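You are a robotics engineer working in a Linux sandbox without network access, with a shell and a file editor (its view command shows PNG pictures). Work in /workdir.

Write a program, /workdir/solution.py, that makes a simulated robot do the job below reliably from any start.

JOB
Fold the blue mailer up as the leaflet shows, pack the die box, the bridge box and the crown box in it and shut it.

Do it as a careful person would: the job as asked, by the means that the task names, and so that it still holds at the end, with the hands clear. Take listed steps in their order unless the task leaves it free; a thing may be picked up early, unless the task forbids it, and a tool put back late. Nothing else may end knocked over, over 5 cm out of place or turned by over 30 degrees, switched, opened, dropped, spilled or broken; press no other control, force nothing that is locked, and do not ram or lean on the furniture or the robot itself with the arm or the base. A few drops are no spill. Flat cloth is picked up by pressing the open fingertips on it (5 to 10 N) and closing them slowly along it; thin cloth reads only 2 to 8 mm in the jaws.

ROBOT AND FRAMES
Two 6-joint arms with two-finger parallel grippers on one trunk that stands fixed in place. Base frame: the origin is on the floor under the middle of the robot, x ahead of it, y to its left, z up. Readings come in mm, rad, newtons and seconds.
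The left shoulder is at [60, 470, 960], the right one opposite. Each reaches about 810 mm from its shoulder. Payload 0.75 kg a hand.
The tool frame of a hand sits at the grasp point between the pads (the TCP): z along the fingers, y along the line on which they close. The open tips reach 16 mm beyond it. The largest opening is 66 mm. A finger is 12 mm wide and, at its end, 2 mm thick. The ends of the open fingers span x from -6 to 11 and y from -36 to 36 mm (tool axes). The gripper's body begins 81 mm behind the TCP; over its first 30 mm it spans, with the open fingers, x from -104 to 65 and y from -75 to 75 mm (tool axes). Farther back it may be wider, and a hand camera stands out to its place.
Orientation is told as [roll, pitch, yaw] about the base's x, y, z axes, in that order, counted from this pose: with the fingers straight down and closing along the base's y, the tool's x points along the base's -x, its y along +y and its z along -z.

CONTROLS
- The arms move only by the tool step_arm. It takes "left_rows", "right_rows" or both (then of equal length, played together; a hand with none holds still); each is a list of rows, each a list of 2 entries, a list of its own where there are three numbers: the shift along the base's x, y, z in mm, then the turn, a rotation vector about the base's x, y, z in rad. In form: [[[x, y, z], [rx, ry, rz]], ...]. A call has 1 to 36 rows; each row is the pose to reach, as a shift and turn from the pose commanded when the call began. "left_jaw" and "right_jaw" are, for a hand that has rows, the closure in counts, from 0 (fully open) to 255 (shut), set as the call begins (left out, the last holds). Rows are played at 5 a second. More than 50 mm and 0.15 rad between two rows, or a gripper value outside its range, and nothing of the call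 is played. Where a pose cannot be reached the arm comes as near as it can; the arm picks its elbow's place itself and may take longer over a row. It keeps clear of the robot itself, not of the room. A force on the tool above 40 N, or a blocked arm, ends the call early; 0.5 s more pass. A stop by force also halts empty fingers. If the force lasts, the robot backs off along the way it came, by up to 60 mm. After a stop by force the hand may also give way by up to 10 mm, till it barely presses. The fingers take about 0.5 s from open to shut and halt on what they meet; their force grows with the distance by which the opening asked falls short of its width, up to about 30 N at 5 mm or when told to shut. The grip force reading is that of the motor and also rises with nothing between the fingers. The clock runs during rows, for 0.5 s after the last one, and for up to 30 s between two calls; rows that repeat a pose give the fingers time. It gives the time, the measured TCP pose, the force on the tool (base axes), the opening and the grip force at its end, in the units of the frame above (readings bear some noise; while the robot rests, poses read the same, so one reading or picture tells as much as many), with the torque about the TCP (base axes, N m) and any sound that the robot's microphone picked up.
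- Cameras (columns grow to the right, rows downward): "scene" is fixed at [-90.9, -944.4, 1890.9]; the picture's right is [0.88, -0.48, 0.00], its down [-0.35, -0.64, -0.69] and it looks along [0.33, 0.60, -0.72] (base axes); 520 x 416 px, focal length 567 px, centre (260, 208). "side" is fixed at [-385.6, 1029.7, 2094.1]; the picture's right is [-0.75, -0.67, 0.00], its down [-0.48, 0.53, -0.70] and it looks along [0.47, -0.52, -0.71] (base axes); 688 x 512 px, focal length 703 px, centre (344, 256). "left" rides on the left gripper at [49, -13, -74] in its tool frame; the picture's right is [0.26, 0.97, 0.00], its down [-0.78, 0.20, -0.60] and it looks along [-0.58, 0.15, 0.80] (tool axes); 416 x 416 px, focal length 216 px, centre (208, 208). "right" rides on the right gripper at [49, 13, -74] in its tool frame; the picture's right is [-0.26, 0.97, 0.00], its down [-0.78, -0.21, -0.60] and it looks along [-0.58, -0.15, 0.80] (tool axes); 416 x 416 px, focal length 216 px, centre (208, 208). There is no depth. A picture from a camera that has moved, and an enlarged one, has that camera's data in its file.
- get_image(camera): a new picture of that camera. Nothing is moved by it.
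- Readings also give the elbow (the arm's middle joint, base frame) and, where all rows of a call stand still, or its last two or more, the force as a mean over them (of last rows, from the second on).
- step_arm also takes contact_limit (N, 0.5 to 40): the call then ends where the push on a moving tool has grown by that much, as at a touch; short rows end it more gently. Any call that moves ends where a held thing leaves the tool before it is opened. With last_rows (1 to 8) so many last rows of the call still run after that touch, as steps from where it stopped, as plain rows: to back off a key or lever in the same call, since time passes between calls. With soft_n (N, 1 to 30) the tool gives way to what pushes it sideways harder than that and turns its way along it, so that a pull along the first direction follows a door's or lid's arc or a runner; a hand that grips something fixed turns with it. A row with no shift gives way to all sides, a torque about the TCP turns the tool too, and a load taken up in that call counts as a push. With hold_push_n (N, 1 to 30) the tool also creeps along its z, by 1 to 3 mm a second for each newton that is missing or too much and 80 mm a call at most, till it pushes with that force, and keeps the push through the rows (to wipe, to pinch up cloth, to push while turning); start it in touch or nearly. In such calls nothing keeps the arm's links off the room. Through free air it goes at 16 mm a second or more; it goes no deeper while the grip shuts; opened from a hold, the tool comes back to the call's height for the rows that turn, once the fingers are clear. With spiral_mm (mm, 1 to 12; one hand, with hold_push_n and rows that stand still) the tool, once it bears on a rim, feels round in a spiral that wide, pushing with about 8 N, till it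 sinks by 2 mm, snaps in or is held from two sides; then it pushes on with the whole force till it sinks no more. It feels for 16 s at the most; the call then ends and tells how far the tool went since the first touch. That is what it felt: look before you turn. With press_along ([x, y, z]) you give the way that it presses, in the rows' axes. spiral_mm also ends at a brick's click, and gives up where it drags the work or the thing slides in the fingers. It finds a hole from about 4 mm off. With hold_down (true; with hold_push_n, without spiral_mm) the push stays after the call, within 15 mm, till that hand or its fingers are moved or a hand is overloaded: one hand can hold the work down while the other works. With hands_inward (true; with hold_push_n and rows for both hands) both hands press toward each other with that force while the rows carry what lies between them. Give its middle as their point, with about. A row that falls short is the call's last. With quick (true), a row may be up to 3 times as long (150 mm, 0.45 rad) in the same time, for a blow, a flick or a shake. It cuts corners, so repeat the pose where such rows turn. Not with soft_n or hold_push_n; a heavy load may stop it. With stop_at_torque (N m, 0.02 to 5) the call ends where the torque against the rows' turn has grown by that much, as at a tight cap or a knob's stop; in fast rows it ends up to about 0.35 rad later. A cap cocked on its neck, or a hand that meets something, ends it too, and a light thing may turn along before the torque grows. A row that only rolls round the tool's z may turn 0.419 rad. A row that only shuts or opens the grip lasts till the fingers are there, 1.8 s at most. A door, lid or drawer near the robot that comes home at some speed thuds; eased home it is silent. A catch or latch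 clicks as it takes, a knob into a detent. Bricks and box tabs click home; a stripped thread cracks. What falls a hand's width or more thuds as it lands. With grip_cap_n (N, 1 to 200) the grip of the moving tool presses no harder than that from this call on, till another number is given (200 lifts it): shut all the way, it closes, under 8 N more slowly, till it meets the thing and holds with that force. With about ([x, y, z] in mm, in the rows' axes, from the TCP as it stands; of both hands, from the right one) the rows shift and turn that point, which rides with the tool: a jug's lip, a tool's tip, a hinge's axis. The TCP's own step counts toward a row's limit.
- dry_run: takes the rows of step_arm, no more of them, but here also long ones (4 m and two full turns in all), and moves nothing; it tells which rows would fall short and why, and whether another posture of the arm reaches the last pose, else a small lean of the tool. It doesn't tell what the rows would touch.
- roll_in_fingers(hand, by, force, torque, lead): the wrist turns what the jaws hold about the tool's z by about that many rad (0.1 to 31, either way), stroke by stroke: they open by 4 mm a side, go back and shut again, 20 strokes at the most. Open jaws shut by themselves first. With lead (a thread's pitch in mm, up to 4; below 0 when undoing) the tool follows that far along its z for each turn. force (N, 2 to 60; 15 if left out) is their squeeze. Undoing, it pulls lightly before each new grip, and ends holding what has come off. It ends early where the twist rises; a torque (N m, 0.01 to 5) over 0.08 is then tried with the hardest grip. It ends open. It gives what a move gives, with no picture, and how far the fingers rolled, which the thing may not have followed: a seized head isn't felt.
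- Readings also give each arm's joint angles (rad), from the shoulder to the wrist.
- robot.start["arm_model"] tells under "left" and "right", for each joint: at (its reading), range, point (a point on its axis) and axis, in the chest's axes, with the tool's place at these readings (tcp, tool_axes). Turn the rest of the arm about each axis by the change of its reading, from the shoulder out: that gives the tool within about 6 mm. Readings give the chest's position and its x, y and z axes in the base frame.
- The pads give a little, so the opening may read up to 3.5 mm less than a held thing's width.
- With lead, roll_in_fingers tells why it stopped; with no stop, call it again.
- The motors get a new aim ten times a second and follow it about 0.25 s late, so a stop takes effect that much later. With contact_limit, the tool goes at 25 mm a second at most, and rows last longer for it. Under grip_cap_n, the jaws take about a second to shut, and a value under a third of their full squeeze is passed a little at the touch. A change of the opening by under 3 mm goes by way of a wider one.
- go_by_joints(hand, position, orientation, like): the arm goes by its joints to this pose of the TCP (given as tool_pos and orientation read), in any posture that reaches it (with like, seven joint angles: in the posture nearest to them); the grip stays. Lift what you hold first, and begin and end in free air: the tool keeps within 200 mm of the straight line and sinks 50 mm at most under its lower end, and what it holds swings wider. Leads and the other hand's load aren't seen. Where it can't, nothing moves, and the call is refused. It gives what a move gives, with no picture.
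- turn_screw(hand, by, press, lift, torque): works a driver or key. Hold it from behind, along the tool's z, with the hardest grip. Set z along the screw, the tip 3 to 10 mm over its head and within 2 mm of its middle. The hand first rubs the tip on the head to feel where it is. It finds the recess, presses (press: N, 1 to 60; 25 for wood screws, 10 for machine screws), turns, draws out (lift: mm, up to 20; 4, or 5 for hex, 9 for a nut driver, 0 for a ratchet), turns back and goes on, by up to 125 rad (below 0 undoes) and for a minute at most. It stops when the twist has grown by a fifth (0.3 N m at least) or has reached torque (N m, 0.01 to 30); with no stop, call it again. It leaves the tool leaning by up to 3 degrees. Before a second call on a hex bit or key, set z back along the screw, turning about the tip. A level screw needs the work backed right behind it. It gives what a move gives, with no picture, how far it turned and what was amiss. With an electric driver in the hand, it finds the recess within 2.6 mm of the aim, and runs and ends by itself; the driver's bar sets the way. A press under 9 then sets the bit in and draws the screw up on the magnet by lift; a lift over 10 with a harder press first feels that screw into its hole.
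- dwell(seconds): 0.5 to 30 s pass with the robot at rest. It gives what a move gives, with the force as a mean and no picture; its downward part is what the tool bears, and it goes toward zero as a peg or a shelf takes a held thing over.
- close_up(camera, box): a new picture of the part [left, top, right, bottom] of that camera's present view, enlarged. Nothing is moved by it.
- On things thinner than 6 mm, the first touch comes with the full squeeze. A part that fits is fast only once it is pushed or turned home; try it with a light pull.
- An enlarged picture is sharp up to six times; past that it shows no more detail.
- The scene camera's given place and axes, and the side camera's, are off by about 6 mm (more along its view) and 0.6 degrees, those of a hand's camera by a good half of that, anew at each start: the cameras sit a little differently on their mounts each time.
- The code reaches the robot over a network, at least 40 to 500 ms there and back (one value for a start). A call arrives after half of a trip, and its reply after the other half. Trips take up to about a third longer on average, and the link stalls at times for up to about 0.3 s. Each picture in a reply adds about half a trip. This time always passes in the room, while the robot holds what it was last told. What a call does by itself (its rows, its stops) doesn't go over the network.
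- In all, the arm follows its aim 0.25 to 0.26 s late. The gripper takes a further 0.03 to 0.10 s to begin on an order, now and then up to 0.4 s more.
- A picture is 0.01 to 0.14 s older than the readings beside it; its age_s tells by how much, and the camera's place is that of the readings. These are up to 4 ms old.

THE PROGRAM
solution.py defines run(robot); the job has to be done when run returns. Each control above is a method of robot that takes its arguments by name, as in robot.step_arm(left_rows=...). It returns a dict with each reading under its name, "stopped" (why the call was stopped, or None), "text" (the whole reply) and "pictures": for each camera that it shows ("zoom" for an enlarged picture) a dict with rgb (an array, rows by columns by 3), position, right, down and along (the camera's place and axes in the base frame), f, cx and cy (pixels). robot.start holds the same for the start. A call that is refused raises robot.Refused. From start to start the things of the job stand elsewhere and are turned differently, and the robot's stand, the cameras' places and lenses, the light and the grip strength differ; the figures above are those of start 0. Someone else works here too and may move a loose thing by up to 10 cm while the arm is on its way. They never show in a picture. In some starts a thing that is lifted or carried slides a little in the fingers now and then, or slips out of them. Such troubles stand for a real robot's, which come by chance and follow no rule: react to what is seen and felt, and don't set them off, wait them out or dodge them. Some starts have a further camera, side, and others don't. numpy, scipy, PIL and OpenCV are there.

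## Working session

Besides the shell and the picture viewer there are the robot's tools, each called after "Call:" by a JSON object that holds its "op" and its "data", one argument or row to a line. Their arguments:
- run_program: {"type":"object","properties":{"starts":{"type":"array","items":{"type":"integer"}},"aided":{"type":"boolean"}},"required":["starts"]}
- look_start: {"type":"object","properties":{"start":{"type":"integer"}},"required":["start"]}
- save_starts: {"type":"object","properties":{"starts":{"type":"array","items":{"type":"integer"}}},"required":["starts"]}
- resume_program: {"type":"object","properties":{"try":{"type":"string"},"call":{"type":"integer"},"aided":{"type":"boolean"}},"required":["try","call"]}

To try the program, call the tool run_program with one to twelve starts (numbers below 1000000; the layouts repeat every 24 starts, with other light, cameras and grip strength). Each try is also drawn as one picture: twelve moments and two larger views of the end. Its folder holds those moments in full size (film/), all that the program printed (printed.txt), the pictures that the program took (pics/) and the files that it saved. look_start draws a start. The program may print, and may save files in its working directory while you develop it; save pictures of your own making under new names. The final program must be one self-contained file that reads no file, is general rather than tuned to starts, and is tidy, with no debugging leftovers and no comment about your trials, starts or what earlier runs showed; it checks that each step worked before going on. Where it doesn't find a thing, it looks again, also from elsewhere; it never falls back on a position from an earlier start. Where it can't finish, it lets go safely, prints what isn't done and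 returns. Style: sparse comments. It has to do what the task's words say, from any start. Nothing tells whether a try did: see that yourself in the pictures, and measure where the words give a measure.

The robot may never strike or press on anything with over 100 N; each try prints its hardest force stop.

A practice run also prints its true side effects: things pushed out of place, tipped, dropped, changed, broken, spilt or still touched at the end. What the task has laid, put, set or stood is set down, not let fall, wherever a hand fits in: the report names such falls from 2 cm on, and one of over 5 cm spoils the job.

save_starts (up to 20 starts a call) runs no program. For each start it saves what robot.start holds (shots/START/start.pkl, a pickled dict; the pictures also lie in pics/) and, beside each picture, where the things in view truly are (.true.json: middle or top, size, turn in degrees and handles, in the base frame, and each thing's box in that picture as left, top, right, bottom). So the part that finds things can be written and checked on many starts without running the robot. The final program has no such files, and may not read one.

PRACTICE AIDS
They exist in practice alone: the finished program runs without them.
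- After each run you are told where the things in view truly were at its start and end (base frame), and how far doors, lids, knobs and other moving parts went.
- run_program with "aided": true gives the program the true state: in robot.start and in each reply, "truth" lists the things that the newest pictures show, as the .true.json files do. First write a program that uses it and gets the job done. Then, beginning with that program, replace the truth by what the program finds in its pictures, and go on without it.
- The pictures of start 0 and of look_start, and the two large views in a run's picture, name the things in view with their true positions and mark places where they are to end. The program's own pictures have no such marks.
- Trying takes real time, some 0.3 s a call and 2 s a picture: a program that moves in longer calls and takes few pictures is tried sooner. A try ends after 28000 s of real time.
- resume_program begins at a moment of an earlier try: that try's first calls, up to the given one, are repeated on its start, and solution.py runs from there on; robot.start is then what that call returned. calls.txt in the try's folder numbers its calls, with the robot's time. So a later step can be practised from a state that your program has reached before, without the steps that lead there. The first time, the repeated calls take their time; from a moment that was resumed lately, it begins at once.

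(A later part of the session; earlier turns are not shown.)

```bash
cd /workdir && cat src/job.py src/x_dev.py src/e13.py
```

```text
# ---------------------------------------------------------------- reaching
def behind(p, R, push, width):
    """The hand's pose that puts the end of the rear finger, as seen along push, at p."""
    return p + R[:, 1] * np.sign(R[:, 1] @ push) * width / 2, R


def sole(R):
    """How far a fingertip's lowest corner lies under its middle."""
    return (5 * abs(R[2, 0]) + 2.2 * abs(R[2, 1])) * UP


def leaning(arm, push, back=(0,), aside=(0,)):
    """Tool axes that close along push, with their rank: leaning back and to the left by these angles, best first."""
    level = np.cross(UP, push)
    axes = [(abs(a - back[0]) + 0.3 * abs(b - aside[0]), turn(-np.radians(a) * level) @ turn(-np.radians(b) * push)
             @ pointing(bearing(push), 90, roll)) for a in back for b in aside for roll in (90, -90)]
    return [(rank + arm.swing(R), R) for rank, R in axes]


def on_platform(p, R):
    points = hand_points(p, R, OPEN)
    return ((points[:, 0] < 205) & (points[:, 2] < 848)).any()


def flatwise(heading, roll):
    """Tool axes, in a flat panel's axes, with the fingers on both its faces."""
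    return pointing(heading, 0, 90 + roll)


HOLDING = 14
ANY_SIDE = (0, 10, -10, 20, -20, 30, -30, 38, -38)


class Reacher(Watcher):
    things = np.zeros((0, 3))

    def other(self, arm):
        return self.right if arm is self.left else self.left

    def hindrance(self, arm, poses, width, touch=(), alone=False, margin=4, mailer=None):
        """What is in the way of these poses, if anything. The fingers may touch the panels named."""
        if arm.room(poses) < 0:
            return 'the joints'
        other = self.other(arm)
        others = hand_points(*other.aim, other.width)
        mailer = mailer or self.mailer
        card, raised = mailer.cloud(), mailer.cloud(touch)
        raised = raised[raised[:, 2] > TABLE + 5]
        for p, R, *_ in poses:
            body = p + BODY @ R.T
            if body[:, 2].min() < TABLE + 8:
                return 'the table'
            if on_platform(p, R):
                return 'the platform'
            if not alone and min(body_gap(others, p, R), finger_gap(others, p, R, width)) < 22:
                return 'the other hand'
            if body_gap(card, p, R) < margin + 2 or finger_gap(raised, p, R, width) < margin:
                return 'the card'
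            if min(body_gap(self.things, p, R), finger_gap(self.things, p, R, width)) < margin:
                return 'another thing'

    def over(self, arm, p, R, height):
        p = np.r_[p[:2], max(p[2], TABLE + height)]
        while arm.joints(p, R)[2] < arm.LOW[2] + 0.05:
            p = p + 5 * unit((arm.shoulder - p) * [1, 1, 0])
        return p, R

    def travel(self, arm, p, R, width):
        """Up, across by the lowest clear way, and down to the pose."""
        self.let_go(arm, 0)
        for height in (25, 50, 90, 130, 180, 250):
            ends = self.over(arm, *arm.aim, height), self.over(arm, p, R, height)
            a, b = (arm.joints(*end) for end in ends)
            way = [arm.between(a, b, t) for t in np.linspace(0, 1, 14)]
            if not self.hindrance(arm, way, max(width, arm.width), margin=10):
                break
        else:
            print('no clear way', self.hindrance(arm, way, max(width, arm.width), margin=10))
        if abs(width - arm.width) < 3:
            return self.move({arm: [*ends, (p, R)]})
        self.move({arm: [ends[0]]})
        self.move({arm: [ends[1], (p, R)]}, jaws={arm: width})

    def let_go(self, arm, rise=30):
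        p, R = arm.aim
        if arm.force.any() or rise:
            self.move({arm: [(p, R), (p + rise * UP, R)]})

    def stand_back(self, arm):
        R = pointing(-60 * arm.side, 75)
        self.travel(arm, np.r_[360, self.mailer.p[1] + 270 * arm.side, TABLE + 150], R, arm.width)

    def press(self, arm, p, R, force=21):
        other = self.other(arm)
        if body_gap(hand_points(*other.aim, other.width), p + 40 * UP, R) < 70:
            self.stand_back(other)
        self.travel(arm, p + 8 * UP, R, HOLDING)
        self.move({arm: [(p, R), (p, R, -force * UP)]}, speed=40)

    def stances(self, arm, spots):
        """Poses, best first, in which both fingertips press on one of these spots of the flat card."""
        options = []
        for k, spot in enumerate(spots):
            p = self.mailer.at(*spot, CARD / 2)
            if arm.force.any() and np.linalg.norm(p - arm.p) < 15:
                options.append((-9, arm.aim))
            for aside, dip, roll in itertools.product((-40, -20, 0, 20, 40), range(35, 91, 5), (0, -70, 70)):
                R = pointing(bearing(p - arm.shoulder) + aside, dip, roll)
                if arm.room([(p, R)]) > 0 and not on_platform(p - 30 * UP, R):
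                    rank = 6 * k + abs(aside) / 5 + abs(dip - 65) / 3 + abs(roll) / 7
                    options.append((rank, (p + sole(R) + abs(R[2, 1]) * HOLDING / 2 * UP, R)))
        return [pose for _, pose in sorted(options, key=lambda option: option[0])
                if not self.hindrance(arm, [pose], HOLDING, alone=True)]

    def arrange(self, arm, options, plan, width, moved, spots):
        """Takes the best option whose plan (hand poses, the mailer's states) is clear and leaves the other hand room.

        That hand is put to press on one of the spots, or stands back if there are none; with None it stays."""
        other, clear = self.other(arm), {}
        stances = self.stances(other, spots) if spots else [other.aim] if spots is None else [None]
        options = [option for _, option in sorted(options, key=lambda option: option[0])]

        def work(option):
            poses, states = plan(option)
            why = arm.room(poses) < 0 and 'the joints'
            for pose, m in zip(poses, states):
                why = why or self.hindrance(arm, [pose], width, moved, alone=True, mailer=m)
            self.why(why, poses)
            card = np.vstack([m.cloud() for m in states])[::2]
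            return not why and (card[card[:, 2] > TABLE + 6], np.vstack([hand_points(*pose[:2], width) for pose in poses]))

        def gap(pose, card, hand):
            return min(min(body_gap(points, *pose), finger_gap(points, *pose, HOLDING)) + bonus
                       for points, bonus in ((card, 99 if spots is None else 18), (hand, 0)))

        for need in (35, 22):
            for k, option in enumerate(options):
                if k not in clear:
                    clear[k] = work(option)
                for stance in stances if clear[k] else ():
                    if stance is None:
                        if gap(other.aim, *clear[k]) < 60:
                            self.stand_back(other)
                        self.let_go(other, 30 * other.force.any())
                        return option
                    if gap(stance, *clear[k]) > need:
                        self.chosen(arm, plan(option)[0], stance, gap(stance, *clear[k]))
                        if spots and not (other.force.any() and np.allclose(stance[0], other.aim[0])):
                            self.press(other, *stance)
                        return option
        raise NoWay(f'the hands cannot get at the {moved[0]}')


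# ---------------------------------------------------------------- folding
HANDLE = 'back_ear', 1


class Folder(Reacher):
    def unpinch(self, arm, width=30, away=30):
        self.grip(arm, width)
        p, R = arm.aim
        self.move({arm: [self.over(arm, p - away * R[:, 2], R, p[2] - TABLE + 0.8 * away)]}, speed=100)

    def take(self, arm, name, spots, headings, states, holds=(), touch=(), width=36):
        """Pinches a panel at one of these spots; gives the poses that carry it through these states of the mailer.

        headings: ways that the fingers may point in the flat panel, best first."""
        def plan(option):
            spot, grasp = option
            poses = [(m.on(name, *spot), m.frames()[0][INDEX[name]] @ grasp) for m in states]
            line = spot - np.arange(60)[:, None] * grasp[:2, 2]
            depth = _inside(INDEX[name], line).sum()
            edge, R = self.mailer.on(name, *line[depth - 1]), poses[0][1]
            return [(edge + k * R[:, 2], R) for k in (-9, 0.6 * depth)] + poses, [self.mailer] * 2 + states

        options = [(10 * i + 4 * k + arm.swing(plan((spot, grasp))[0][0][1]), (spot, grasp))
                   for i, spot in enumerate(spots) for k, heading in enumerate(headings)
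                   for grasp in (flatwise(heading, 0), flatwise(heading, 180))]
        before, first, *poses = plan(self.arrange(arm, options, plan, 6, [name, *touch], holds))[0]
        self.travel(arm, *before, width)
        self.move({arm: [first, poses[0]]}, speed=70)
        self.settle(arm, within=2)
        self.grip(arm, 0)
        if arm.width < 0.7:
            raise Trouble(f'the pinch missed the {name}')
        return [(*pose, m) for pose, m in zip(poses, states)]

    def carry(self, arm, steps, speed=80):
        self.move({arm: [(p, R) for p, R, _ in steps]}, speed=speed)
        self.mailer = steps[-1][2].copy()
        self.probe_all(arm, self.mailer)

    def between(self, start, end, steps):
        """States of the mailer on the way from some crease angles to others."""
        return [self.mailer.folded({name: start.get(name, self.mailer[name]) * (1 - t) + end[name] * t for name in end})
                for t in np.linspace(0, 1, steps + 1)]

    def shift(self, arm, x, y, yaw):
        """Slides the blank to this place by its ear."""
        m, states = self.mailer, []
        spin = (yaw - m.yaw + np.pi) % (2 * np.pi) - np.pi
        for t, up in ((0, 0), (0.05, 2), (0.5, 2), (1, 2), (1, 0)):
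            states.append(m.copy())
            states[-1].p, states[-1].R = m.p + np.r_[t * ([x, y] - m.p[:2]), up], turn(t * spin * UP) @ m.R
        self.carry(arm, self.take(arm, HANDLE, [(95, 115)], (-90, -75, -105, -60, -120), states))
        self.unpinch(arm)

    def twist_ear(self, arm, s, holds):
        ear = 'front_ear', s
        states = self.between({'front': 88}, {'front': 88, ear: 158}, 8)
        steps = self.take(arm, ear, [(-100, 123 * s)], (0, -15 * s, 15 * s), states, holds, ['front'], width=26)
        self.carry(arm, steps)
        self.carry(arm, steps[:3:-1])
        self.unpinch(arm, 16, 35)

    def raise_flap(self, arm, s, holds):
        inner, outer = ('inner', s), ('outer', s)
        start = max(42 - self.mailer[outer] - self.mailer['top', s], self.mailer[inner])
        states = self.between({inner: start}, {outer: 66, inner: -self.mailer['top', s]}, 5)
        steps = self.take(arm, inner, [(0, 208 * s)], [-90 * s + k for k in ANY_SIDE], states, holds)
        self.carry(arm, steps, 60)
        self.carry(arm, steps[:2:-1])
        self.unpinch(arm)

    def by_handle(self, arm, states_for, tilts, holds):
        """Pinches the left back ear for states_for(the ear's angle, a tilt)."""
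        for tilt in tilts:
            for angle in (50, 62, 40):
                try:
                    return self.take(arm, HANDLE, [(99, 116)], (-120, -110, -130, -100), states_for(angle, tilt), holds)
                except NoWay:
                    pass
        raise NoWay('the back ear is out of reach')

    def break_front(self, arm):
        """Tips the blank up over its front wall, which the other hand keeps on the table."""
        def states(ear, most):
            return [self.mailer.folded({HANDLE: ear}).tipped('front', most * t / 4) for t in range(5)]

        steps = self.by_handle(arm, states, (72, 64, 56), [(-100, -55), (-105, -70), (-95, -35)])
        self.carry(arm, steps)
        self.let_go(self.other(arm), 55)
        self.carry(arm, steps[::-1])
        self.unpinch(arm)

    def break_right(self, arm, back):
        """With the back wall raised, tips the blank up over its right side; the table turns the back ear up too."""
        def states(ear, most):
            raised = self.between({HANDLE: ear}, {'back': back, HANDLE: ear}, int(back / 16))
            return raised + [raised[-1].folded({('back_ear', -1): max(1.1 * tip, self.mailer['back_ear', -1])})
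                             .tipped(('outer', -1), tip) for tip in most * np.arange(1, 5) / 4]

        steps = self.by_handle(arm, states, (60, 53, 46), [(15, -125), (25, -132), (35, -135)])
        self.carry(arm, steps)
        return steps

    def push_ear(self, arm, ear):
        """Pushes a standing back ear round against its wall with the shut fingers."""
        m, s = self.mailer, ear[1]

        def plan(R):
            angles = np.linspace(m[ear] - 18, 170, 7)
            return ([(m.folded({ear: a}).on(ear, 88, 123 * s, -7), R) for a in angles],
                    [m.folded({ear: max(a, m[ear])}) for a in angles])

        ahead = np.degrees(m.yaw)
        options = [(abs(k - 30) + abs(dip - 55), pointing(ahead - s * k, dip, roll))
                   for k in (15, 30, 45, 60) for dip in (45, 55, 65) for roll in (0, 180)]
        poses = plan(self.arrange(arm, options, plan, 0, [ear, 'back'], None))[0]
        self.travel(arm, poses[0][0] - 25 * poses[0][1][:, 2], poses[0][1], 0)
        self.move({arm: poses + poses[-1:]}, speed=60)
        self.probe_all(arm, m)
        self.move({arm: poses[:2:-1] + [(poses[3][0] - 40 * poses[3][1][:, 2], poses[3][1])]}, speed=90)

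    def roll(self, arm, s, holds, width=46):
        """Pushes a raised side over its wall with the leading finger, straddles the wall and squeezes it home."""
        m, inward = self.mailer, -s * self.mailer.R[:, 1]
        edge = m.local(m.on(('inner', s), 0, 223.2 * s))
        x0, z0 = HALF_V - s * edge[1], edge[2]
        way = [(x0 - 22, z0 - 22), (x0 - 5, z0 - 22), (-62, 90), (-25, 100), (12, 93), (28, 76), (31, 58), (30, 24)]

        def at(R, x, z, gap=width):
            return behind(m.at(-6, s * (HALF_V - x), z), R, -inward, gap)

        def plan(R):
            return [at(R, *point) for point in way], [done] * len(way)

        sides = [('inner', s), ('top', s), ('outer', s), ('front_ear', s), ('back_ear', s)]
        done = m.folded({name: 90 for name in sides})
        options = leaning(arm, inward, (10, 15, 5, 20, 25), [s * -k for k in (15, 20, 25, 10, 30, 38)])
        R = self.arrange(arm, options, plan, width, sides, holds)
        self.travel(arm, *at(R, x0 - 22, z0 + 10), width)
        poses = plan(R)[0]
        for a, b in ((0, 4), (4, 6), (6, 7), (7, 8)):
            self.move({arm: poses[a:b]}, speed=70)
            self.probe(way[b - 1], arm, ('inner', s), -width)
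            self.peek('roll')
        self.move({arm: [at(R, 22, 20, 32)]}, jaws={arm: 32})
        self.move({arm: [at(R, 8, 20, 9)]}, jaws={arm: 0}, rest=2, speed=40)
        self.probe('shut', arm, ('inner', s), 0)
        self.peek('roll', expect={('outer', s): 90, ('top', s): 90, ('inner', s): 90})
        self.unpinch(arm, 30, 60)

    def arc(self, name, u, v, degrees, w=0.0):
        """Where a point of the flat blank would be with that panel's crease at this angle."""
        return self.mailer.folded({name: degrees}).on(name, u, v, w)

    def outward(self, name):
        return self.mailer.R @ np.cross(UP, AXIS[INDEX[name]])

    def family(self, name):
        return [n for n, moves in zip(NAMES, MOVES[:, INDEX[name]]) if moves]

    def lift_edge(self, arm, name, u, v, back, spots, width=OPEN, force=6):
        """Presses one fingertip against a flat panel's edge and carries that up by friction."""
        out = self.outward(name)

        def at(R, angle, away=0.0, up=0.0):
            return behind(self.arc(name, u, v, angle) + sole(R) + away * out + up * UP, R, -out, width)

        def plan(R):
            return [at(R, 0, 8, -1), at(R, 30), at(R, 60)], [self.mailer.folded({name: a}) for a in (0, 30, 60)]

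        R = self.arrange(arm, leaning(arm, -out, back, ANY_SIDE), plan, width, self.family(name), spots)
        push = unit((self.other(arm).p - self.mailer.at(u, v, 0)) * [1, 1, 0])
        self.travel(arm, *at(R, 0, 6, 7), width)
        self.settle(arm)
        self.move({arm: [(*at(R, 0, 6, -1.5), -2.5 * UP)]}, speed=30)
        self.probe('touch', arm, name, width)
        ramp = ((3, 0.15), (0, 0.3), (-2, 0.45), (-2, 0.45), (-1, 0.65), (0, 0.85), (0, 1))
        self.move({arm: [(*at(R, 0, away, -1.5), share * force * push - 2.5 * UP) for away, share in ramp]}, speed=30)
        self.probe('in', arm, name, width)
        self.move({arm: [(*at(R, 0, 0, -1), force * push - UP)] + [(*at(R, a), force * push) for a in (0, 3, 10)]}, speed=12)
        self.probe(10, arm, name, width)
        if (arm.p - arm.aim[0]) @ out < -12:
            return self.let_go(arm)
        for group in (((14, 1), (18, 1), (22, 1)), ((27, 1), (33, 0.9)), ((40, 0.8), (48, 0.6), (56, 0.4))):
            self.move({arm: [(*at(R, a), share * force * push) for a, share in group]}, speed=25)
            self.probe(group[-1][0], arm, name, width)
        self.move({arm: [at(R, 58), at(R, 56, 12, 12), at(R, 56, 30, 12)]}, speed=60)

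    def sweep(self, arm, name, u, v, back, spots, most=176, width=30, depth=22):
        """Pushes a raised panel over by its edge with one finger behind it, and lets it come back."""
        out = self.outward(name)
        hinge = self.mailer.on(name, *np.where(AXIS[INDEX[name]][:2], (u, v), PIVOT[INDEX[name]][:2]))
        start = max(3, self.mailer[name] - 12)

        def at(R, angle, away=0.0, up=0.0):
            along = unit(R[:, 2] - np.cross(UP, out) * (R[:, 2] @ np.cross(UP, out)))
            inward = unit(hinge - self.arc(name, u, v, angle))
            p = self.arc(name, u, v, angle, -CARD / 2) + depth * (along if along @ out > inward @ out else inward)
            p[2] = max(p[2], TABLE + 1.5)
            return behind(p + sole(R) + away * out + up * UP, R, -out, width)

        def plan(R):
            angles = np.linspace(start, most, 5)
            return [at(R, a, 8 * (a == start)) for a in angles], [self.mailer.folded({name: a}) for a in angles]

        R = self.arrange(arm, leaning(arm, -out, back, ANY_SIDE), plan, width, self.family(name), spots)
        self.travel(arm, *at(R, start, 8), width)
        for group in np.array_split(np.r_[np.arange(start, most, 12), most, most], 3):
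            self.move({arm: [at(R, a) for a in group]}, speed=70)
            self.probe(group[-1], arm, name, width)
        self.move({arm: [at(R, a) for a in np.linspace(most, 0.45 * most, 6)] + [at(R, 0.42 * most, 5, 35)]}, speed=80)
import pickle
from PIL import Image
np.set_printoptions(precision=1, suppress=True, linewidth=200)
class Dev:
    n = 0
    calls = 0
    def call(self, control, **a):
        r = super().call(control, **a)
        self.calls += 1
        if 'truth' in r: self.now = {t['name']: t for t in r['truth']}
        if 't' in r: self.t = r['t']
        if 'left_tool_pos' in r: self.last = r
        if r.get('stopped') or 'click' in r.get('text', '') or 'thud' in r.get('text', '') or 'sound' in r:
            print('   !!', r.get('stopped'), r.get('sound'), [l for l in r['text'].split('\n') if 'click' in l or 'thud' in l][:2])
        return r
    whys = []
    def why(self, why, poses): self.whys = self.whys + [why]
    def chosen(self, arm, poses, stance, gap):
        m = self.mailer; f = lambda v: np.round(v @ m.R, 2).tolist()
        print(f"     {arm.name} z{f(poses[0][1][:, 2])}>{f(poses[-1][1][:, 2])} x{poses[0][1][:, 0] @ m.R} other at{m.local(stance[0])} z{f(stance[1][:, 2])} gap {gap:.0f}")
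    def arrange(self, *a):
        self.whys = []
        try: return super().arrange(*a)
        except Trouble:
            import collections; print('      ', collections.Counter(self.whys), len(self.stances(self.other(a[0]), a[-1] or []))); raise
    probing = True
    def probe(self, tag, arm, name, width):
        if not self.probing: return
        self.call('get_image', camera=arm.name); R = arm.R; m = self.mailer
        y = R[:, 1] * np.sign(R[:, 1] @ -self.outward(name)); now = getattr(self, 'now', {})
        print(f" {tag} tip{m.local(arm.p - width / 2 * y - sole(R))} e{(arm.p - arm.aim[0]) @ m.R} a={now.get(self.true_name(name), {}).get('now')} c{now.get('blue mailer', {}).get('centre')} w{arm.width}")
    def probe_all(self, arm, m):
        if not self.probing: return
        v = self.fixed_view('side', m.at(20, 0, 50), 260); self.keep(v.rgb, 'p')
        self.ang(f"  e{(arm.p - arm.aim[0]) @ m.R} w{arm.width}", 2.5)
    def show(self, tag='', *arms):
        print(f'{tag} #{self.calls} t{self.t:.0f}', *[f"{a.name[0]} at{self.mailer.local(a.p)} e{(a.p - a.aim[0]) @ self.mailer.R} F{np.round(np.array(self.last[a.name + '_ft_force']) @ self.mailer.R)} w{a.width}" for a in arms or self.arms])
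    def ang(self, tag='', thr=0.9):
        now = getattr(self, 'now', {})
        m = now.get('blue mailer', {})
        ab = lambda n: ''.join(w[0] for w in n.split()[2:]) + ('' if len(n.split()) > 3 else n.split()[-1][1:])
        print('  ', tag, m.get('centre'), m.get('yaw'), m.get('tilt'), ' '.join(f"{ab(n)}={t['now']:.0f}" for n, t in sorted(now.items()) if 'now' in t and abs(t['now']) > thr))
    def snap(self, tag, centre=None, radius=200, cams=None):
        for name in cams or self.fixed:
            v = self.fixed_view(name, self.mailer.at(20, 0, 50) if centre is None else centre, radius) if name in self.fixed else self.hand_view(getattr(self, name))
            self.keep(v.rgb, f'{tag}_{name}')
            self.ang(tag + ' ' + name)
    def keep(self, rgb, name):
        Image.fromarray(rgb).save(f'z{self.n:02d}_{name}.png'); self.n += 1
    def store(self, tag):
        self.snapshots = getattr(self, 'snapshots', {})
        for v in self.fixed.values():
            for k in ('rgb', 'blue', 'tint', 'dark'): v.__dict__.pop(k, None)
        d = {k: v for k, v in self.__dict__.items() if k not in ('robot', 'snapshots', 'arms', 'left', 'right', 'fixed', 'mailer', 'last', 'now')}
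        d.update(_arms=[a.__dict__ for a in self.arms], _fixed={k: v.__dict__ for k, v in self.fixed.items()}, _mailer=self.mailer.__dict__)
        pickle.dump(d, open(f'state_{tag}.pkl', 'wb'))
        print(f'== state {tag} after call {self.calls}, t {self.t:.0f}')
    def restore(self, robot, blob):
        import base64, zlib
        d = pickle.loads(zlib.decompress(base64.b64decode(blob)))
        def make(cls, dd):
            o = cls.__new__(cls); o.__dict__.update(dd); return o
        self.left, self.right = self.arms = [make(Arm, a) for a in d.pop('_arms')]
        self.fixed = {k: make(View, v) for k, v in d.pop('_fixed').items()}
        self.mailer = make(Mailer, d.pop('_mailer'))
        self.__dict__.update(d); self.robot = robot; self.last = robot.start
        return self
    TRUE = {'front': 'front wall', 'back': 'back wall', 'lid': 'lid', 'tuck': 'tuck flap', 'front_ear': 'front ear', 'back_ear': 'back ear', 'wing': 'lid wing', 'outer': 'outer wall', 'top': 'wall top', 'inner': 'inner wall'}
    def true_name(self, n):
        return 'blue mailer ' + (self.TRUE[n] if isinstance(n, str) else ('left ' if n[1] > 0 else 'right ') + self.TRUE[n[0]])
    def peek(self, tag, centre=None, radius=220, hands=None, save=True, expect=None):
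        m = self.mailer; T = {}; views = {}
        for name in list(self.fixed) + [a.name for a in (self.arms if hands is None else hands)]:
            views[name] = self.fixed_view(name, m.at(30, 0, 50) if centre is None else centre, radius) if name in self.fixed else self.hand_view(getattr(self, name))
            T.update(self.now)
        self.now = T; before = m.copy()
        for n in NAMES[1:]:
            t = T.get(self.true_name(n))
            if t: m[n] = t['now']
        t = T.get('blue mailer')
        if t:
            if not hasattr(self, 'bias'): self.bias = (m.p - t['centre'], m.yaw - np.radians(t['yaw']))
            m.p, m.R = np.r_[(t['centre'] + self.bias[0])[:2], 741.5], turn([0, 0, np.radians(t['yaw']) + self.bias[1]])
        if save:
            pickle.dump(dict(tag=tag, truth=T, before=before.__dict__, mailer=m.copy().__dict__, arms=[(a.q, a.offset, a.width) for a in self.arms],
                             views={k: {j: x for j, x in v.__dict__.items() if j not in ('blue', 'tint', 'dark')} for k, v in views.items()}), open(f'v{self.n:02d}_{tag}.pkl', 'wb'))
            H = 416
            self.keep(np.hstack([cv2.resize(v.rgb, (v.width * H // v.height, H)) for v in views.values()]), tag)
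        fit(m, list(views.values()), unsure(1.5, 0.7, creases=0.5), reaches=(4, 3, 2, 1.5))
        self.ang(tag); self.T = T
class X(Dev, Folder): pass
def run(robot):
    b = X.__new__(X).restore(robot, BLOB); L, R = b.arms; er = ('back_ear', -1)
    b.break_front(L); b.peek('tip', expect={'front': 30, HANDLE: 66}); b.store('tipped')
    b.sweep(L, 'front', -121.5, 30, (15, 20, 10, 5), [(45, -60), (40, -75), (0, -195)]); b.peek('sweep', expect={'front': 86})
    b.store('front')
    if b.mailer['front'] < 60: return
    for s in (1, -1):
        b.twist_ear(L, s, [(10, -195)]); b.peek('twist', expect={('front_ear', s): 78})
    b.store('twisted')
    steps = b.break_right(L, 36); b.carry(L, steps[::-1]); b.unpinch(L); b.peek('tip', expect={er: 30, HANDLE: 60}); b.store('right')
    b.sweep(L, er, 95, -137.3, (10, 5, 0, -10), [(15, -125), (0, -120), (-25, -130), (-20, -195)]); b.peek('sweep', expect={er: 86})
    b.stand_back(R); b.peek('end', expect={('outer', -1): 9}); b.store('ears')
    if hasattr(robot, 'cmd'): rest(b)
def rest(b):
    L, R = b.arms
    b.shift(L, 360, 135, np.radians(-5)); b.peek('shift'); b.store('shifted')
    steps = b.break_right(L, 89); b.let_go(R, 0); b.stand_back(R); b.carry(L, steps[:-6:-1]); b.peek('back', expect={('outer', -1): 27}); b.store('back')
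    b.roll(R, -1, None)
```

```bash
cd /workdir && cat src/vision.py src/eyes.py src/calib.py; cat mock.py mk.py
```

```text
# ---------------------------------------------------------------- seeing the mailer
class View:
    """A picture, its camera's pose, and how unsure that pose is (6 x 6: shift, turn)."""

    def __init__(self, picture):
        self.rgb = np.asarray(picture['rgb'])
        self.f, self.cx, self.cy = picture['f'], picture['cx'], picture['cy']
        self.p = np.array(picture['position'], float)
        axes = np.column_stack([picture['right'], picture['down'], picture['along']])
        self.R = Rotation.from_matrix(axes).as_matrix()
        self.cov = np.diag([6.0] * 3 + [0.01] * 3) ** 2
        self.height, self.width = self.rgb.shape[:2]
        r, g, b = cv2.GaussianBlur(self.rgb.astype(np.float32), (0, 0), 0.7).transpose(2, 0, 1)
        plain = (b < 1.1 * r) & (b > 0.6 * r) & (g > 45)
        ratio = np.median(b[plain] / r[plain]) if plain.sum() > 500 else 0.85
        self.blue = b - ratio * r
        self.tint = self.blue / (b + 8) * np.clip((b - 1.02 * g) / (0.12 * b + 1), 0, 1)
        self.dark = ((self.tint < 0.2) & (g < 0.55 * np.percentile(g, 85))).astype(np.float32)

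    def project(self, X):
        c = (X - self.p) @ self.R
        depth = np.maximum(c[..., 2], 1e-3)
        return np.stack([self.cx + self.f * c[..., 0] / depth, self.cy + self.f * c[..., 1] / depth], -1), c

    def ray(self, x, y):
        x, y = np.asarray(x, float), np.asarray(y, float)
        return np.stack([(x - self.cx) / self.f, (y - self.cy) / self.f, np.ones_like(x)], -1) @ self.R.T

    def on_plane(self, x, y, z):
        d = self.ray(x, y)
        return self.p + d * ((z - self.p[2]) / d[..., 2])[..., None]

    def within(self, px, border=2):
        return ((px[..., 0] > border) & (px[..., 0] < self.width - border)
                & (px[..., 1] > border) & (px[..., 1] < self.height - border))

    def sample(self, image, px):
        px = (px - 0.5).astype(np.float32)
        shape = px.shape[:-1]
        px = px.reshape(shape[0], -1, 2)
        out = cv2.remap(image, px, None, cv2.INTER_LINEAR, borderMode=cv2.BORDER_REPLICATE)
        return out.reshape(shape + image.shape[2:])


def cast(frames, eye, X, own):
    """For sight lines to the points X: is another panel in front of them, is one behind."""
    Rs, ps = frames
    front = np.zeros(len(X), bool)
    behind = np.zeros(len(X), bool)
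    length = np.linalg.norm(X - eye, axis=1)
    for i in range(len(NAMES)):
        e = (eye - ps[i]) @ Rs[i]
        d = (X - eye) @ Rs[i]
        t = (np.sign(e[2]) * CARD / 2 - e[2]) / np.where(np.abs(d[:, 2]) < 1e-6, 1e-6, d[:, 2])
        uv = e[:2] + d[:, :2] * t[:, None]
        gap = (t - 1) * length
        other = (own != i) & (t > 0)
        front |= other & (gap < -1.0) & _inside(i, uv, 1.0)
        behind |= other & (gap > 1.0) & _inside(i, uv, 1.5)
    return front, behind


def edges_in_view(mailer, view, frames=None):
    """The edge samples that this view should show: panel, place, pixel, outward normal, card behind."""
    Rs, ps = frames = frames or mailer.frames()
    panel, crease = EDGES[:, 0].astype(int), EDGES[:, 5].astype(int)
    R = Rs[panel]
    X = ps[panel] + np.einsum('nij,nj->ni', R[:, :, :2], EDGES[:, 1:3])
    sight = view.p - X
    facing = (sight * R[:, :, 2]).sum(1) / np.linalg.norm(sight, axis=1)
    X = X + np.sign(facing)[:, None] * R[:, :, 2] * CARD / 2
    out = np.einsum('nij,nj->ni', R[:, :, :2], EDGES[:, 3:5])
    px, c = view.project(X)
    folded = (crease == 0) | ((np.abs(mailer.angle[crease]) > 0.8) & (facing < 0))
    keep = np.flatnonzero(folded & (np.abs(facing) > 0.12) & (c[:, 2] > 30) & view.within(px))
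    front, behind = cast(frames, view.p, X[keep], panel[keep])
    keep, behind = keep[~front], behind[~front]
    X, px, out = X[keep], px[keep], out[keep]
    along = view.project(X + 0.5 * np.cross(R[keep, :, 2], out))[0] - px
    normal = along[:, ::-1] * [1, -1] / (np.linalg.norm(along, axis=1)[:, None] + 1e-9)
    normal *= np.sign(((view.project(X + 0.5 * out)[0] - px) * normal).sum(1))[:, None]
    return panel[keep], X, px, normal, behind | (crease[keep] > 0)


def find_edges(view, px, normal, either, reach):
    """Along each normal, the offset in pixels of the likeliest edge of blue card, and its strength."""
    steps = np.arange(-reach - 3, reach + 4.0)
    line = px[:, None] + normal[:, None] * steps[:, None]
    blue, tint = view.sample(view.blue, line), view.sample(view.tint, line)
    drop = (blue[:, 2:-4] - blue[:, 4:-2]) / (np.maximum(blue[:, 1:-5], blue[:, 5:-1]) + 10)
    drop = np.where(either[:, None], np.maximum(drop, -0.7 * drop), drop)
    good = (np.maximum(tint[:, :-6], tint[:, 1:-5]) > 0.25) & view.within(line[:, 3:-3], 1)
    peak = np.zeros_like(good)
    peak[:, 1:-1] = (drop[:, 1:-1] >= drop[:, :-2]) & (drop[:, 1:-1] > drop[:, 2:])
    score = np.minimum(drop, 0.35) * good * peak * np.exp(-0.7 * (steps[3:-3] / reach) ** 2)
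    k = np.clip(score.argmax(1), 1, score.shape[1] - 2)
    n = np.arange(len(k))
    a, b, c = drop[n, k - 1], drop[n, k], drop[n, k + 1]
    offset = steps[3:-3][k] + np.clip(0.5 * (a - c) / np.minimum(a - 2 * b + c, -1e-6), -0.5, 0.5)
    return offset, np.where(score[n, k] > 0.02, np.clip((b - 0.06) / 0.16, 0, 1), 0)


def fit(mailer, views, sigma, reaches=(12, 8, 5, 3, 2, 1.5, 1.5)):
    """Moves the mailer and the views' cameras till the model's edges lie on the pictures' edges.

    sigma: how unsure shift (3), turn (3) and the creases are beforehand. reaches: search widths in mm.
    Returns how unsure they are afterwards; each view gets its cov and the share of edges found."""
    count = 5 + len(NAMES)
    size = count + 6 * len(views)
    prior = np.zeros((size, size))
    prior[:count, :count] = np.diag(1 / np.maximum(sigma, 1e-5) ** 2)
    for k, view in enumerate(views):
        at = slice(count + 6 * k, count + 6 * k + 6)
        prior[at, at] = np.linalg.inv(view.cov)
    moved = np.zeros(size)
    for reach in reaches:
        Rs, ps = frames = mailer.frames()
        axes = np.einsum('nij,nj->ni', Rs, AXIS)[1:]
        pivots = (ps + np.einsum('nij,nj->ni', Rs, PIVOT))[1:]
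        rows, offsets, weights, scales, owners = [], [], [], [], []
        for k, view in enumerate(views):
            panel, X, px, normal, either = edges_in_view(mailer, view, frames)
            view.found, view.expected = np.zeros(len(NAMES)), np.bincount(panel, minlength=len(NAMES))
            if len(X) < 5:
                continue
            c = view.project(X)[1]
            mm = c[:, 2] / view.f
            offset, strength = find_edges(view, px, normal, either, int(np.clip(reach / np.median(mm), 2.5, 40)))
            pull = np.column_stack([normal, -(normal * c[:, :2]).sum(1) / c[:, 2]]) @ view.R.T
            J = np.zeros((len(X), size))
            J[:, :3], J[:, 3:6] = pull, np.cross(X - mailer.p, pull)
            J[:, 6:count] = np.einsum('nji,ni->nj', np.cross(axes, X[:, None] - pivots), pull) * MOVES[panel, 1:]
            J[:, count + 6 * k:count + 6 * k + 6] = -np.hstack([pull, np.cross(X - view.p, pull)])
            rows.append(J)
            offsets.append(offset * mm)
            weights.append(strength / (1.2 ** 2 + mm ** 2))
            scales.append(np.maximum(0.4 * reach, 0.8 * mm))
            owners.append((view, panel, strength))
        if not rows:
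            return np.asarray(sigma)
        J, offset, weight, scale = map(np.concatenate, (rows, offsets, weights, scales))
        step = np.zeros(size)
        for _ in range(4):
            robust = 1 / (1 + ((offset - J @ step) / scale) ** 2) ** 2
            Jw = J * (weight * robust)[:, None]
            H = Jw.T @ J + prior
            step = np.linalg.solve(H, Jw.T @ offset - prior @ moved)
        moved += step
        mailer.p, mailer.R = mailer.p + step[:3], turn(step[3:6]) @ mailer.R
        mailer.angle[1:] += step[6:count]
        for k, view in enumerate(views):
            s = step[count + 6 * k:count + 6 * k + 6]
            view.p, view.R = view.p + s[:3], turn(s[3:]) @ view.R
        for view, panel, strength in owners:
            view.found = np.bincount(panel, (strength > 0.3) * (robust[:len(panel)] > 0.2), len(NAMES))
            robust = robust[len(panel):]
    cov = np.linalg.inv(H)
    for k, view in enumerate(views):
        view.cov_after = cov[count + 6 * k:count + 6 * k + 6, count + 6 * k:count + 6 * k + 6]
    return np.sqrt(np.diag(cov)[:count])


def unsure(shift=0.0, yaw=0.0, lift=0.0, tilt=0.0, creases=0.0, **named):
    """The sigma for fit, from mm and degrees."""
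    sigma = np.r_[shift, shift, lift, np.radians([tilt, tilt, yaw]), np.full(len(NAMES) - 1, np.radians(creases))]
    for i, name in enumerate(NAMES):
        kind = name if isinstance(name, str) else name[0]
        if kind in named:
            sigma[5 + i] = np.radians(named[kind])
    return sigma
def locate(mailer, views, yaws, scale=4.0):
    """Searches the whole table for the mailer's silhouette; gives the best match and how well it matches."""
    xs, ys = np.arange(-100, 1000, scale), np.arange(-600, 900, scale)
    grid = np.stack(np.broadcast_arrays(xs[:, None], ys, TABLE + CARD), -1)
    maps = []
    for view in views:
        px, c = view.project(grid)
        seen = view.within(px) & (c[..., 2] > 30)
        px = np.clip(px, -5, 2000)
        blue, hidden = view.sample(view.tint, px) > 0.25, view.sample(view.dark, px) > 0.5
        maps.append((seen * np.where(blue, 1, np.where(hidden, -0.1, -1))).astype(np.float32))
    half, best = int(330 / scale), (-1, mailer)
    for yaw in yaws:
        trial = mailer.copy()
        trial.R = turn([0, 0, yaw])
        Rs, ps = trial.frames()
        score, area = 0, 0
        for view, seen in zip(views, maps):
            shape = np.zeros((2 * half + 1, 2 * half + 1), np.uint8)
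            for R, p, outline in zip(Rs, ps, OUTLINE):
                d = p + outline @ R[:, :2].T - view.p
                flat = view.p + d * ((TABLE + CARD - view.p[2]) / np.minimum(d[:, 2:], -20)) - trial.p
                cv2.fillConvexPoly(shape, np.round(flat[:, 1::-1] / scale + half).astype(np.int32), 1)
            rim = cv2.dilate(shape, np.ones((9, 9), np.uint8)) - shape
            score = score + cv2.filter2D(seen, -1, shape.astype(np.float32), borderType=cv2.BORDER_CONSTANT)
            score = score - cv2.filter2D(np.maximum(seen, 0), -1, rim.astype(np.float32), borderType=cv2.BORDER_CONSTANT)
            area += int(shape.sum())
        i, j = np.unravel_index(score.argmax(), score.shape)
        if score[i, j] / area > best[0]:
            trial.p = np.array([xs[i], ys[j], TABLE + CARD / 2])
            best = score[i, j] / area, trial
    return best[1], best[0]


# ---------------------------------------------------------------- looking
GAZE = unit([-0.4, 0, 0.92])
EYE = np.array([46.0, 0, -90])


def bearing(vector):
    return np.degrees(np.arctan2(vector[1], vector[0]))


class Watcher(Body):
    """The robot with its cameras and what it knows of the mailer."""

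    def __init__(self, robot):
        super().__init__(robot)
        self.fixed = {name: View(picture) for name, picture in robot.start['pictures'].items()
                      if name in ('scene', 'side')}
        self.trusted = set()
        self.mailer = Mailer(380, 200, 0)

    def hand_view(self, arm):
        picture = self.call('get_image', camera=arm.name)['pictures'][arm.name]
        view = View(picture)
        view.place = arm.camera(picture)
        p, R = arm.tool(arm.q + arm.offset)
        cp, cR = mounted(view.place, arm.mount)
        view.p, view.R = p + R @ cp, R @ cR
        view.cov = np.diag([0.7] * 3 + [0.003] * 3) ** 2
        return view

    def fixed_view(self, name, centre=None, radius=None):
        """A fixed camera's picture, whole or enlarged round a point."""
        known = self.fixed[name]
        if centre is None:
            view = View(self.call('get_image', camera=name)['pictures'][name])
        else:
            px, c = known.project(centre)
            size = np.array([known.width, known.height])
            half = min(radius * known.f / c[2] / known.height, 0.5) * size
            px = np.clip(px, half, size - half)
            box = [int(k) for k in (*(px - half), *(px + half))]
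            view = View(self.call('close_up', camera=name, box=box)['pictures']['zoom'])
        view.p, view.R = known.p.copy(), known.R.copy()
        view.cov = np.diag([1.0] * 3 + [0.0005] * 3) ** 2
        return view

    def viewpoint(self, arm, R, target, distance):
        """A pose with these axes from which the hand's camera sees the target, drawn back till it is in reach."""
        p = target - R @ (EYE + GAZE * distance)
        while arm.joints(p, R)[2] < 0.55:
            p = p + 10 * unit(arm.shoulder + [150, 0, -50] - p)
        return p, R

    def park(self, *arms):
        self.move({arm: [self.parking(arm)] for arm in arms})

    def parking(self, arm):
        return np.array([350, 70 + 480 * arm.side, 930.0]), pointing(-70 * arm.side)

    def find_blank(self):
        for arm in self.arms:
            self.jump(arm, *self.parking(arm))
        self.move({arm: [arm.aim] for arm in self.arms}, jaws={arm: OPEN for arm in self.arms})
        for y in (None, 400, 250):
            if y:
                self.move({self.left: [((300, y, 1020), pointing(-40))]})
            for views in ([self.fixed_view(name) for name in self.fixed], [self.hand_view(self.left)]):
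                self.mailer, score = locate(self.mailer, views, np.radians(np.arange(-180, 180, 6)))
                if score > 0.45:
                    return
        raise Trouble('the blank was not found')

    def align(self, view, shift, twist):
        """Corrects a poorly known camera by the flat blank; tells whether enough of that was seen."""
        m = self.mailer
        seen, _ = locate(m, [view], m.yaw + np.radians([-8, -4, 0, 4, 8]))
        if np.linalg.norm(seen.p - m.p) < 130:
            spin = turn([0, 0, m.yaw - seen.yaw])
            view.p, view.R = m.p + spin @ (view.p - seen.p), spin @ view.R
        view.cov = np.diag([shift] * 3 + [twist] * 3) ** 2
        fit(m, [view], unsure(), reaches=(25, 20, 15, 12, 8, 5, 3, 2, 1.5, 1.5))
        return view.found.sum() > max(100, 0.45 * view.expected.sum())

    def calibrate(self):
        """Pictures of the flat blank from several poses tell where hands and cameras truly are."""
        poses = {self.left: [(-70, 90, 0), (-90, 55, -100), (-110, 75, 0), (-30, 70, 60), (0, 90, 0)],
                 self.right: [(70, 90, 0), (70, 58, 100), (90, 75, 20), (60, 60, -80), (40, 85, 0)]}
        for attempt in range(3):
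            shots, views = [], {arm: [] for arm in self.arms}
            for k in range(5):
                self.move({arm: [self.viewpoint(arm, pointing(*poses[arm][k]),
                                                self.mailer.p + [40, 90 * arm.side, 0], 250 + 30 * attempt)]
                           for arm in self.arms}, rest=1)
                for arm in self.arms:
                    view = self.hand_view(arm)
                    views[arm].append(view)
                    if self.align(view, 25, 0.06):
                        shots.append((arm, arm.q, view.place, view))
            fingers = {}
            for arm in self.arms:
                fingers[arm], arm.mount = finger_errors(views[arm], views[arm][0].place)
            misfit = adjust(self.arms, self.mailer, shots, fingers) if shots else []
            good = [shot[0] for shot, error in zip(shots, misfit) if error < 2]
            print('calibration misfit', np.round(misfit, 1))
            if min(good.count(arm) for arm in self.arms) >= 4:
                break
            self.find_blank()
        else:
            raise Trouble('the arms could not be calibrated')

    def calibrate_fixed(self):
        for name, known in self.fixed.items():
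            view = self.fixed_view(name, self.mailer.at(70, 0, 0), 270)
            if self.align(view, 20, 0.02):
                known.p, known.R = view.p, view.R
                self.trusted.add(name)


# ---------------------------------------------------------------- calibration
def _finger_edges():
    """Points on the outline of the open fingers, and the way that their edges run, in tool axes."""
    points, ways = [], []
    for s in (1, -1):
        for start, way, steps in (((-1.67, 32.85, 16), (1, 0, 0), np.linspace(1.5, 8.2, 6)),
                                  ((-1.67, 32.85, 16), (-0.359, 0.097, -1), np.linspace(2, 30, 8)),
                                  ((8.05, 35.03, 16), (0.199, 0.434, -1), np.linspace(2, 30, 8))):
            points += [(start + t * np.array(way)) * [1, s, 1] for t in steps]
            ways += [unit(way) * [1, s, 1]] * len(steps)
    return np.array(points), np.array(ways)


FINGER_POINTS, FINGER_WAYS = _finger_edges()
MOUNT_SIGMA = np.array([4.0] * 3 + [0.005] * 3)
OFFSET_SIGMA = np.array([0.01] * 3 + [0.06] * 3)


def mounted(place, mount):
    return place[0] + mount[:3], turn(mount[3:]) @ place[1]


def finger_errors(views, place):
    """Finds the fingers' outline in a hand's pictures; gives a function from the mount to the misfit."""
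    eye = copy.copy(views[0])
    grey = cv2.GaussianBlur(np.max([v.rgb.max(2) for v in views], 0).astype(np.float32), (0, 0), 0.6)
    light = np.minimum(grey, 3 * np.percentile(grey, 10) + 40)

    def outline(mount):
        eye.p, eye.R = mounted(place, mount)
        px = eye.project(FINGER_POINTS)[0]
        along = eye.project(FINGER_POINTS + 0.1 * FINGER_WAYS)[0] - px
        normal = along[:, ::-1] * [1, -1] / np.linalg.norm(along, axis=1)[:, None]
        inward = eye.project(FINGER_POINTS * [0, 0, 1] + np.sign(FINGER_POINTS) * [0, 36, 0] + [3, 0, -12])[0] - px
        top = np.tile(np.arange(22) >= 14, 2)
        return px, normal * -np.sign(np.where(top, normal[:, 1], (normal * inward).sum(1)))[:, None]

    def misfit(mount):
        px, normal = outline(mount)
        return ((px - seen) * normal).sum(1) / 1.0

    mount = np.zeros(6)
    for reach in (22, 12, 6, 3, 2):
        px, normal = outline(mount)
        steps = np.arange(-reach - 1, reach + 1.1, 0.25)
        profile = eye.sample(light if reach > 3 else grey, px[:, None] + normal[:, None] * steps[:, None])
        rise = profile[:, 8:] - profile[:, :-8]
        rise = np.maximum(rise - 0.7 * rise.max(1, keepdims=True), 0) + 1e-9
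        seen = px + normal * (rise @ steps[4:-4] / rise.sum(1))[:, None]
        mount = least_squares(lambda m: np.r_[misfit(m), m / MOUNT_SIGMA], mount, x_scale=MOUNT_SIGMA, loss='soft_l1').x
    return misfit, mount


def adjust(arms, mailer, shots, fingers):
    """Finds the joints' offsets, the cameras' mounts and the blank's place that explain the shots best.

    A shot is an arm, its joint readings, its camera's nominal place and a view fitted to the blank."""
    roots = [np.linalg.cholesky(np.linalg.inv(view.cov_after + np.diag([0.5] * 3 + [0.002] * 3) ** 2)).T
             for *_, view in shots]
    sigma = np.r_[np.tile(np.r_[OFFSET_SIGMA, MOUNT_SIGMA], 2), 30, 30, 0.1]

    def errors(x):
        own = dict(zip(arms, x[:24].reshape(2, 12)))
        W, shift = turn([0, 0, x[26]]), np.r_[x[24:26], 0]
        out = [x / sigma] + [fingers[arm](own[arm][6:]) for arm in fingers]
        for (arm, q, place, view), root in zip(shots, roots):
            p, R = arm.tool(q + own[arm][:6])
            cp, cR = mounted(place, own[arm][6:])
            out.append(root @ np.r_[mailer.p + shift + W @ (view.p - mailer.p) - p - R @ cp, rotvec(W @ view.R @ (R @ cR).T)])
        return np.concatenate(out)

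    start = np.r_[np.concatenate([np.r_[arm.offset, arm.mount] for arm in arms]), 0, 0, 0]
    best = least_squares(errors, start, x_scale=sigma, loss='soft_l1', f_scale=1.5)
    for arm, x in zip(arms, best.x[:24].reshape(2, 12)):
        arm.offset, arm.mount = x[:6], x[6:]
    mailer.p, mailer.R = mailer.p + np.r_[best.x[24:26], 0], turn([0, 0, best.x[26]]) @ mailer.R
    return np.sqrt((best.fun[-6 * len(shots):].reshape(-1, 6) ** 2).mean(1))


# kinematic mock: python mock.py  -> runs solution.py with a perfect robot; reports limits, keep-outs, hand clearances
import numpy as np, pickle, sys, os, io, contextlib
src=open('solution.py').read(); G={'__name__':'sol'}; exec(compile(src,'solution.py','exec'),G)
from scipy.spatial.transform import Rotation
turn=G['turn']; TD=G['TOOL_DOWN']
def hand_points(w):
    P=[]
    for s in (1,-1):
        for z in (0,10,20,35,50,68):
            for x in (-1,0,1):
                for y in (w/2+.1*z, w/2+2.2+.43*z): P.append((x*(5+.345*z),s*y,-z))
    for y in np.linspace(-78,78,7):
        for x in (-22,22):
            for z in (97,127): P.append((x,y,-z))
    for y in (-20,20):
        for z in (82,110): P.append((62,y,-z))
        for z in (116,161):
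            for x in (-58,-108): P.append((x,y,-z))
    for z in (160,200,240):
        for x in (-30,30):
            for y in (-30,30): P.append((x,y,-z))
    return np.array(P,float)
class Mock:
    class Refused(Exception): pass
    def __init__(s): s.start=pickle.load(open('shots/22/start.pkl','rb')); s.t=0; s.b=None; s.cmd={}; s.w={'left':66,'right':66}; s.said=set()
    def warn(s,k,m):
        key=(k,s.b.calls)
        if key not in s.said: s.said.add(key); print('   MOCK call',s.b.calls+1,m)
    def q(s,arm,pose):
        return arm.joints(pose[0]+pose[1]@G['TIP'],pose[1])+arm.offset
    def check(s):
        pts={}
        for a in s.b.arms:
            q=a.goal if a.force.any() else s.q(a,s.cmd.get(a.name,a.sent)); p,R=a.pose(q); pts[a]=P=p+hand_points(s.w[a.name])@R.T
            if (q<a.LOW-.04).any() or (q>a.HIGH+.04).any(): s.warn('lim'+a.name,f'{a.name} joint limit {q.round(2)}')
            pr,Rr=a.tool(q); Pr=pr+(hand_points(66)+G['TIP'])@Rr.T
            if ((Pr[:,0]<205)&(Pr[:,2]<848)).any(): s.warn('plat'+a.name,f'{a.name} platform {p.round()}')
            n=len(hand_points(0))-(7*4+12+12)
            if P[n:,2].min()<742: s.warn('tab'+a.name,f'{a.name} body on table {P[n:,2].min():.0f}')
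            m=s.b.mailer; Rs,ps=m.frames()
            for i,name in enumerate(G['NAMES']):
                l=(P[n:]-ps[i])@Rs[i]
                if ((abs(l[:,2])<5)&G['_inside'](i,l[:,:2],5)).any(): s.warn('hit'+a.name+str(name),f'{a.name} body near {name}')
        d=np.linalg.norm(pts[s.b.left][:,None]-pts[s.b.right],axis=2).min()
        if d<22: s.warn('hands',f'hands {d:.0f} apart')
    def reply(s):
        r={'stopped':None,'text':'','t':s.t}
        for a in s.b.arms:
            q=s.q(a,s.cmd.get(a.name,a.sent)) if s.raw.get(a.name) else a.goal; k=-a.side; p,R=a.tool(q)
            r.update({a.name+'_joint angles':np.insert(q*[k,1,1,k,1,k],2,0),a.name+'_grip_width':s.w[a.name],a.name+'_tool_pos':p,a.name+'_orientation':Rotation.from_matrix(R@TD).as_euler('xyz'),a.name+'_ft_force':np.zeros(3),a.name+'_ft_torque':np.zeros(3),a.name+'_grasp_force':0})
        return r
    def step_arm(s,**k):
        s.raw={}; base={a.name:a.sent for a in s.b.arms}
        for n in s.w:
            if n+'_jaw' in k: s.w[n]=float(np.interp(k[n+"_jaw"],[0,40,80,160,200,240,255],[66,56,45,25,14,4,1.8]))
        for i in range(max(len(k.get(n+'_rows',[])) for n in s.w)):
            for n in s.w:
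                if n+'_rows' in k: d,r=k[n+'_rows'][i]; s.cmd[n]=(base[n][0]+d,turn(r)@base[n][1])
            s.check(); s.t+=.2
        s.t+=.8; return s.reply()
    def go_by_joints(s,hand,position,orientation,like):
        s.cmd[hand]=(np.array(position),Rotation.from_euler('xyz',orientation).as_matrix()@TD); s.raw={hand:1}; s.t+=3; return s.reply()
    def get_image(s,camera): return {}
    def dwell(s,seconds): s.raw={}; s.t+=seconds; return s.reply()
robot=Mock()
restore=G['Dev'].restore
def r2(self,rb,blob):
    restore(self,rb,blob); robot.b=self; robot.w={a.name:a.width for a in self.arms}; return self
G['Dev'].restore=r2
def peek(self,tag,*a,expect=None,**k):
    for n,v in (expect or {}).items(): self.mailer[n]=v
    print('  peek',tag,'t',round(robot.t))
G['Dev'].probing=False; G['Dev'].peek=peek; G['Dev'].store=lambda *a:None; G['Dev'].snap=lambda *a,**k:None
G['run'](robot)
import sys,base64,zlib,os
# mk.py exp [state.pkl] : builds solution.py for an experiment
parts=[p for p in ['head','model','vision','arm','calib','eyes','boxes','job'] if os.path.exists(f'src/{p}.py')]
s=''.join(open(f'src/{p}.py').read().rstrip('\n')+'\n\n\n' for p in parts+['x_dev',sys.argv[1]])
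if len(sys.argv)>2: s+='BLOB = %r\n'%base64.b64encode(zlib.compress(open(sys.argv[2],'rb').read())).decode()
else: s+='BLOB = None\n'
open('solution.py','w').write(s); compile(s,'s','exec')
```

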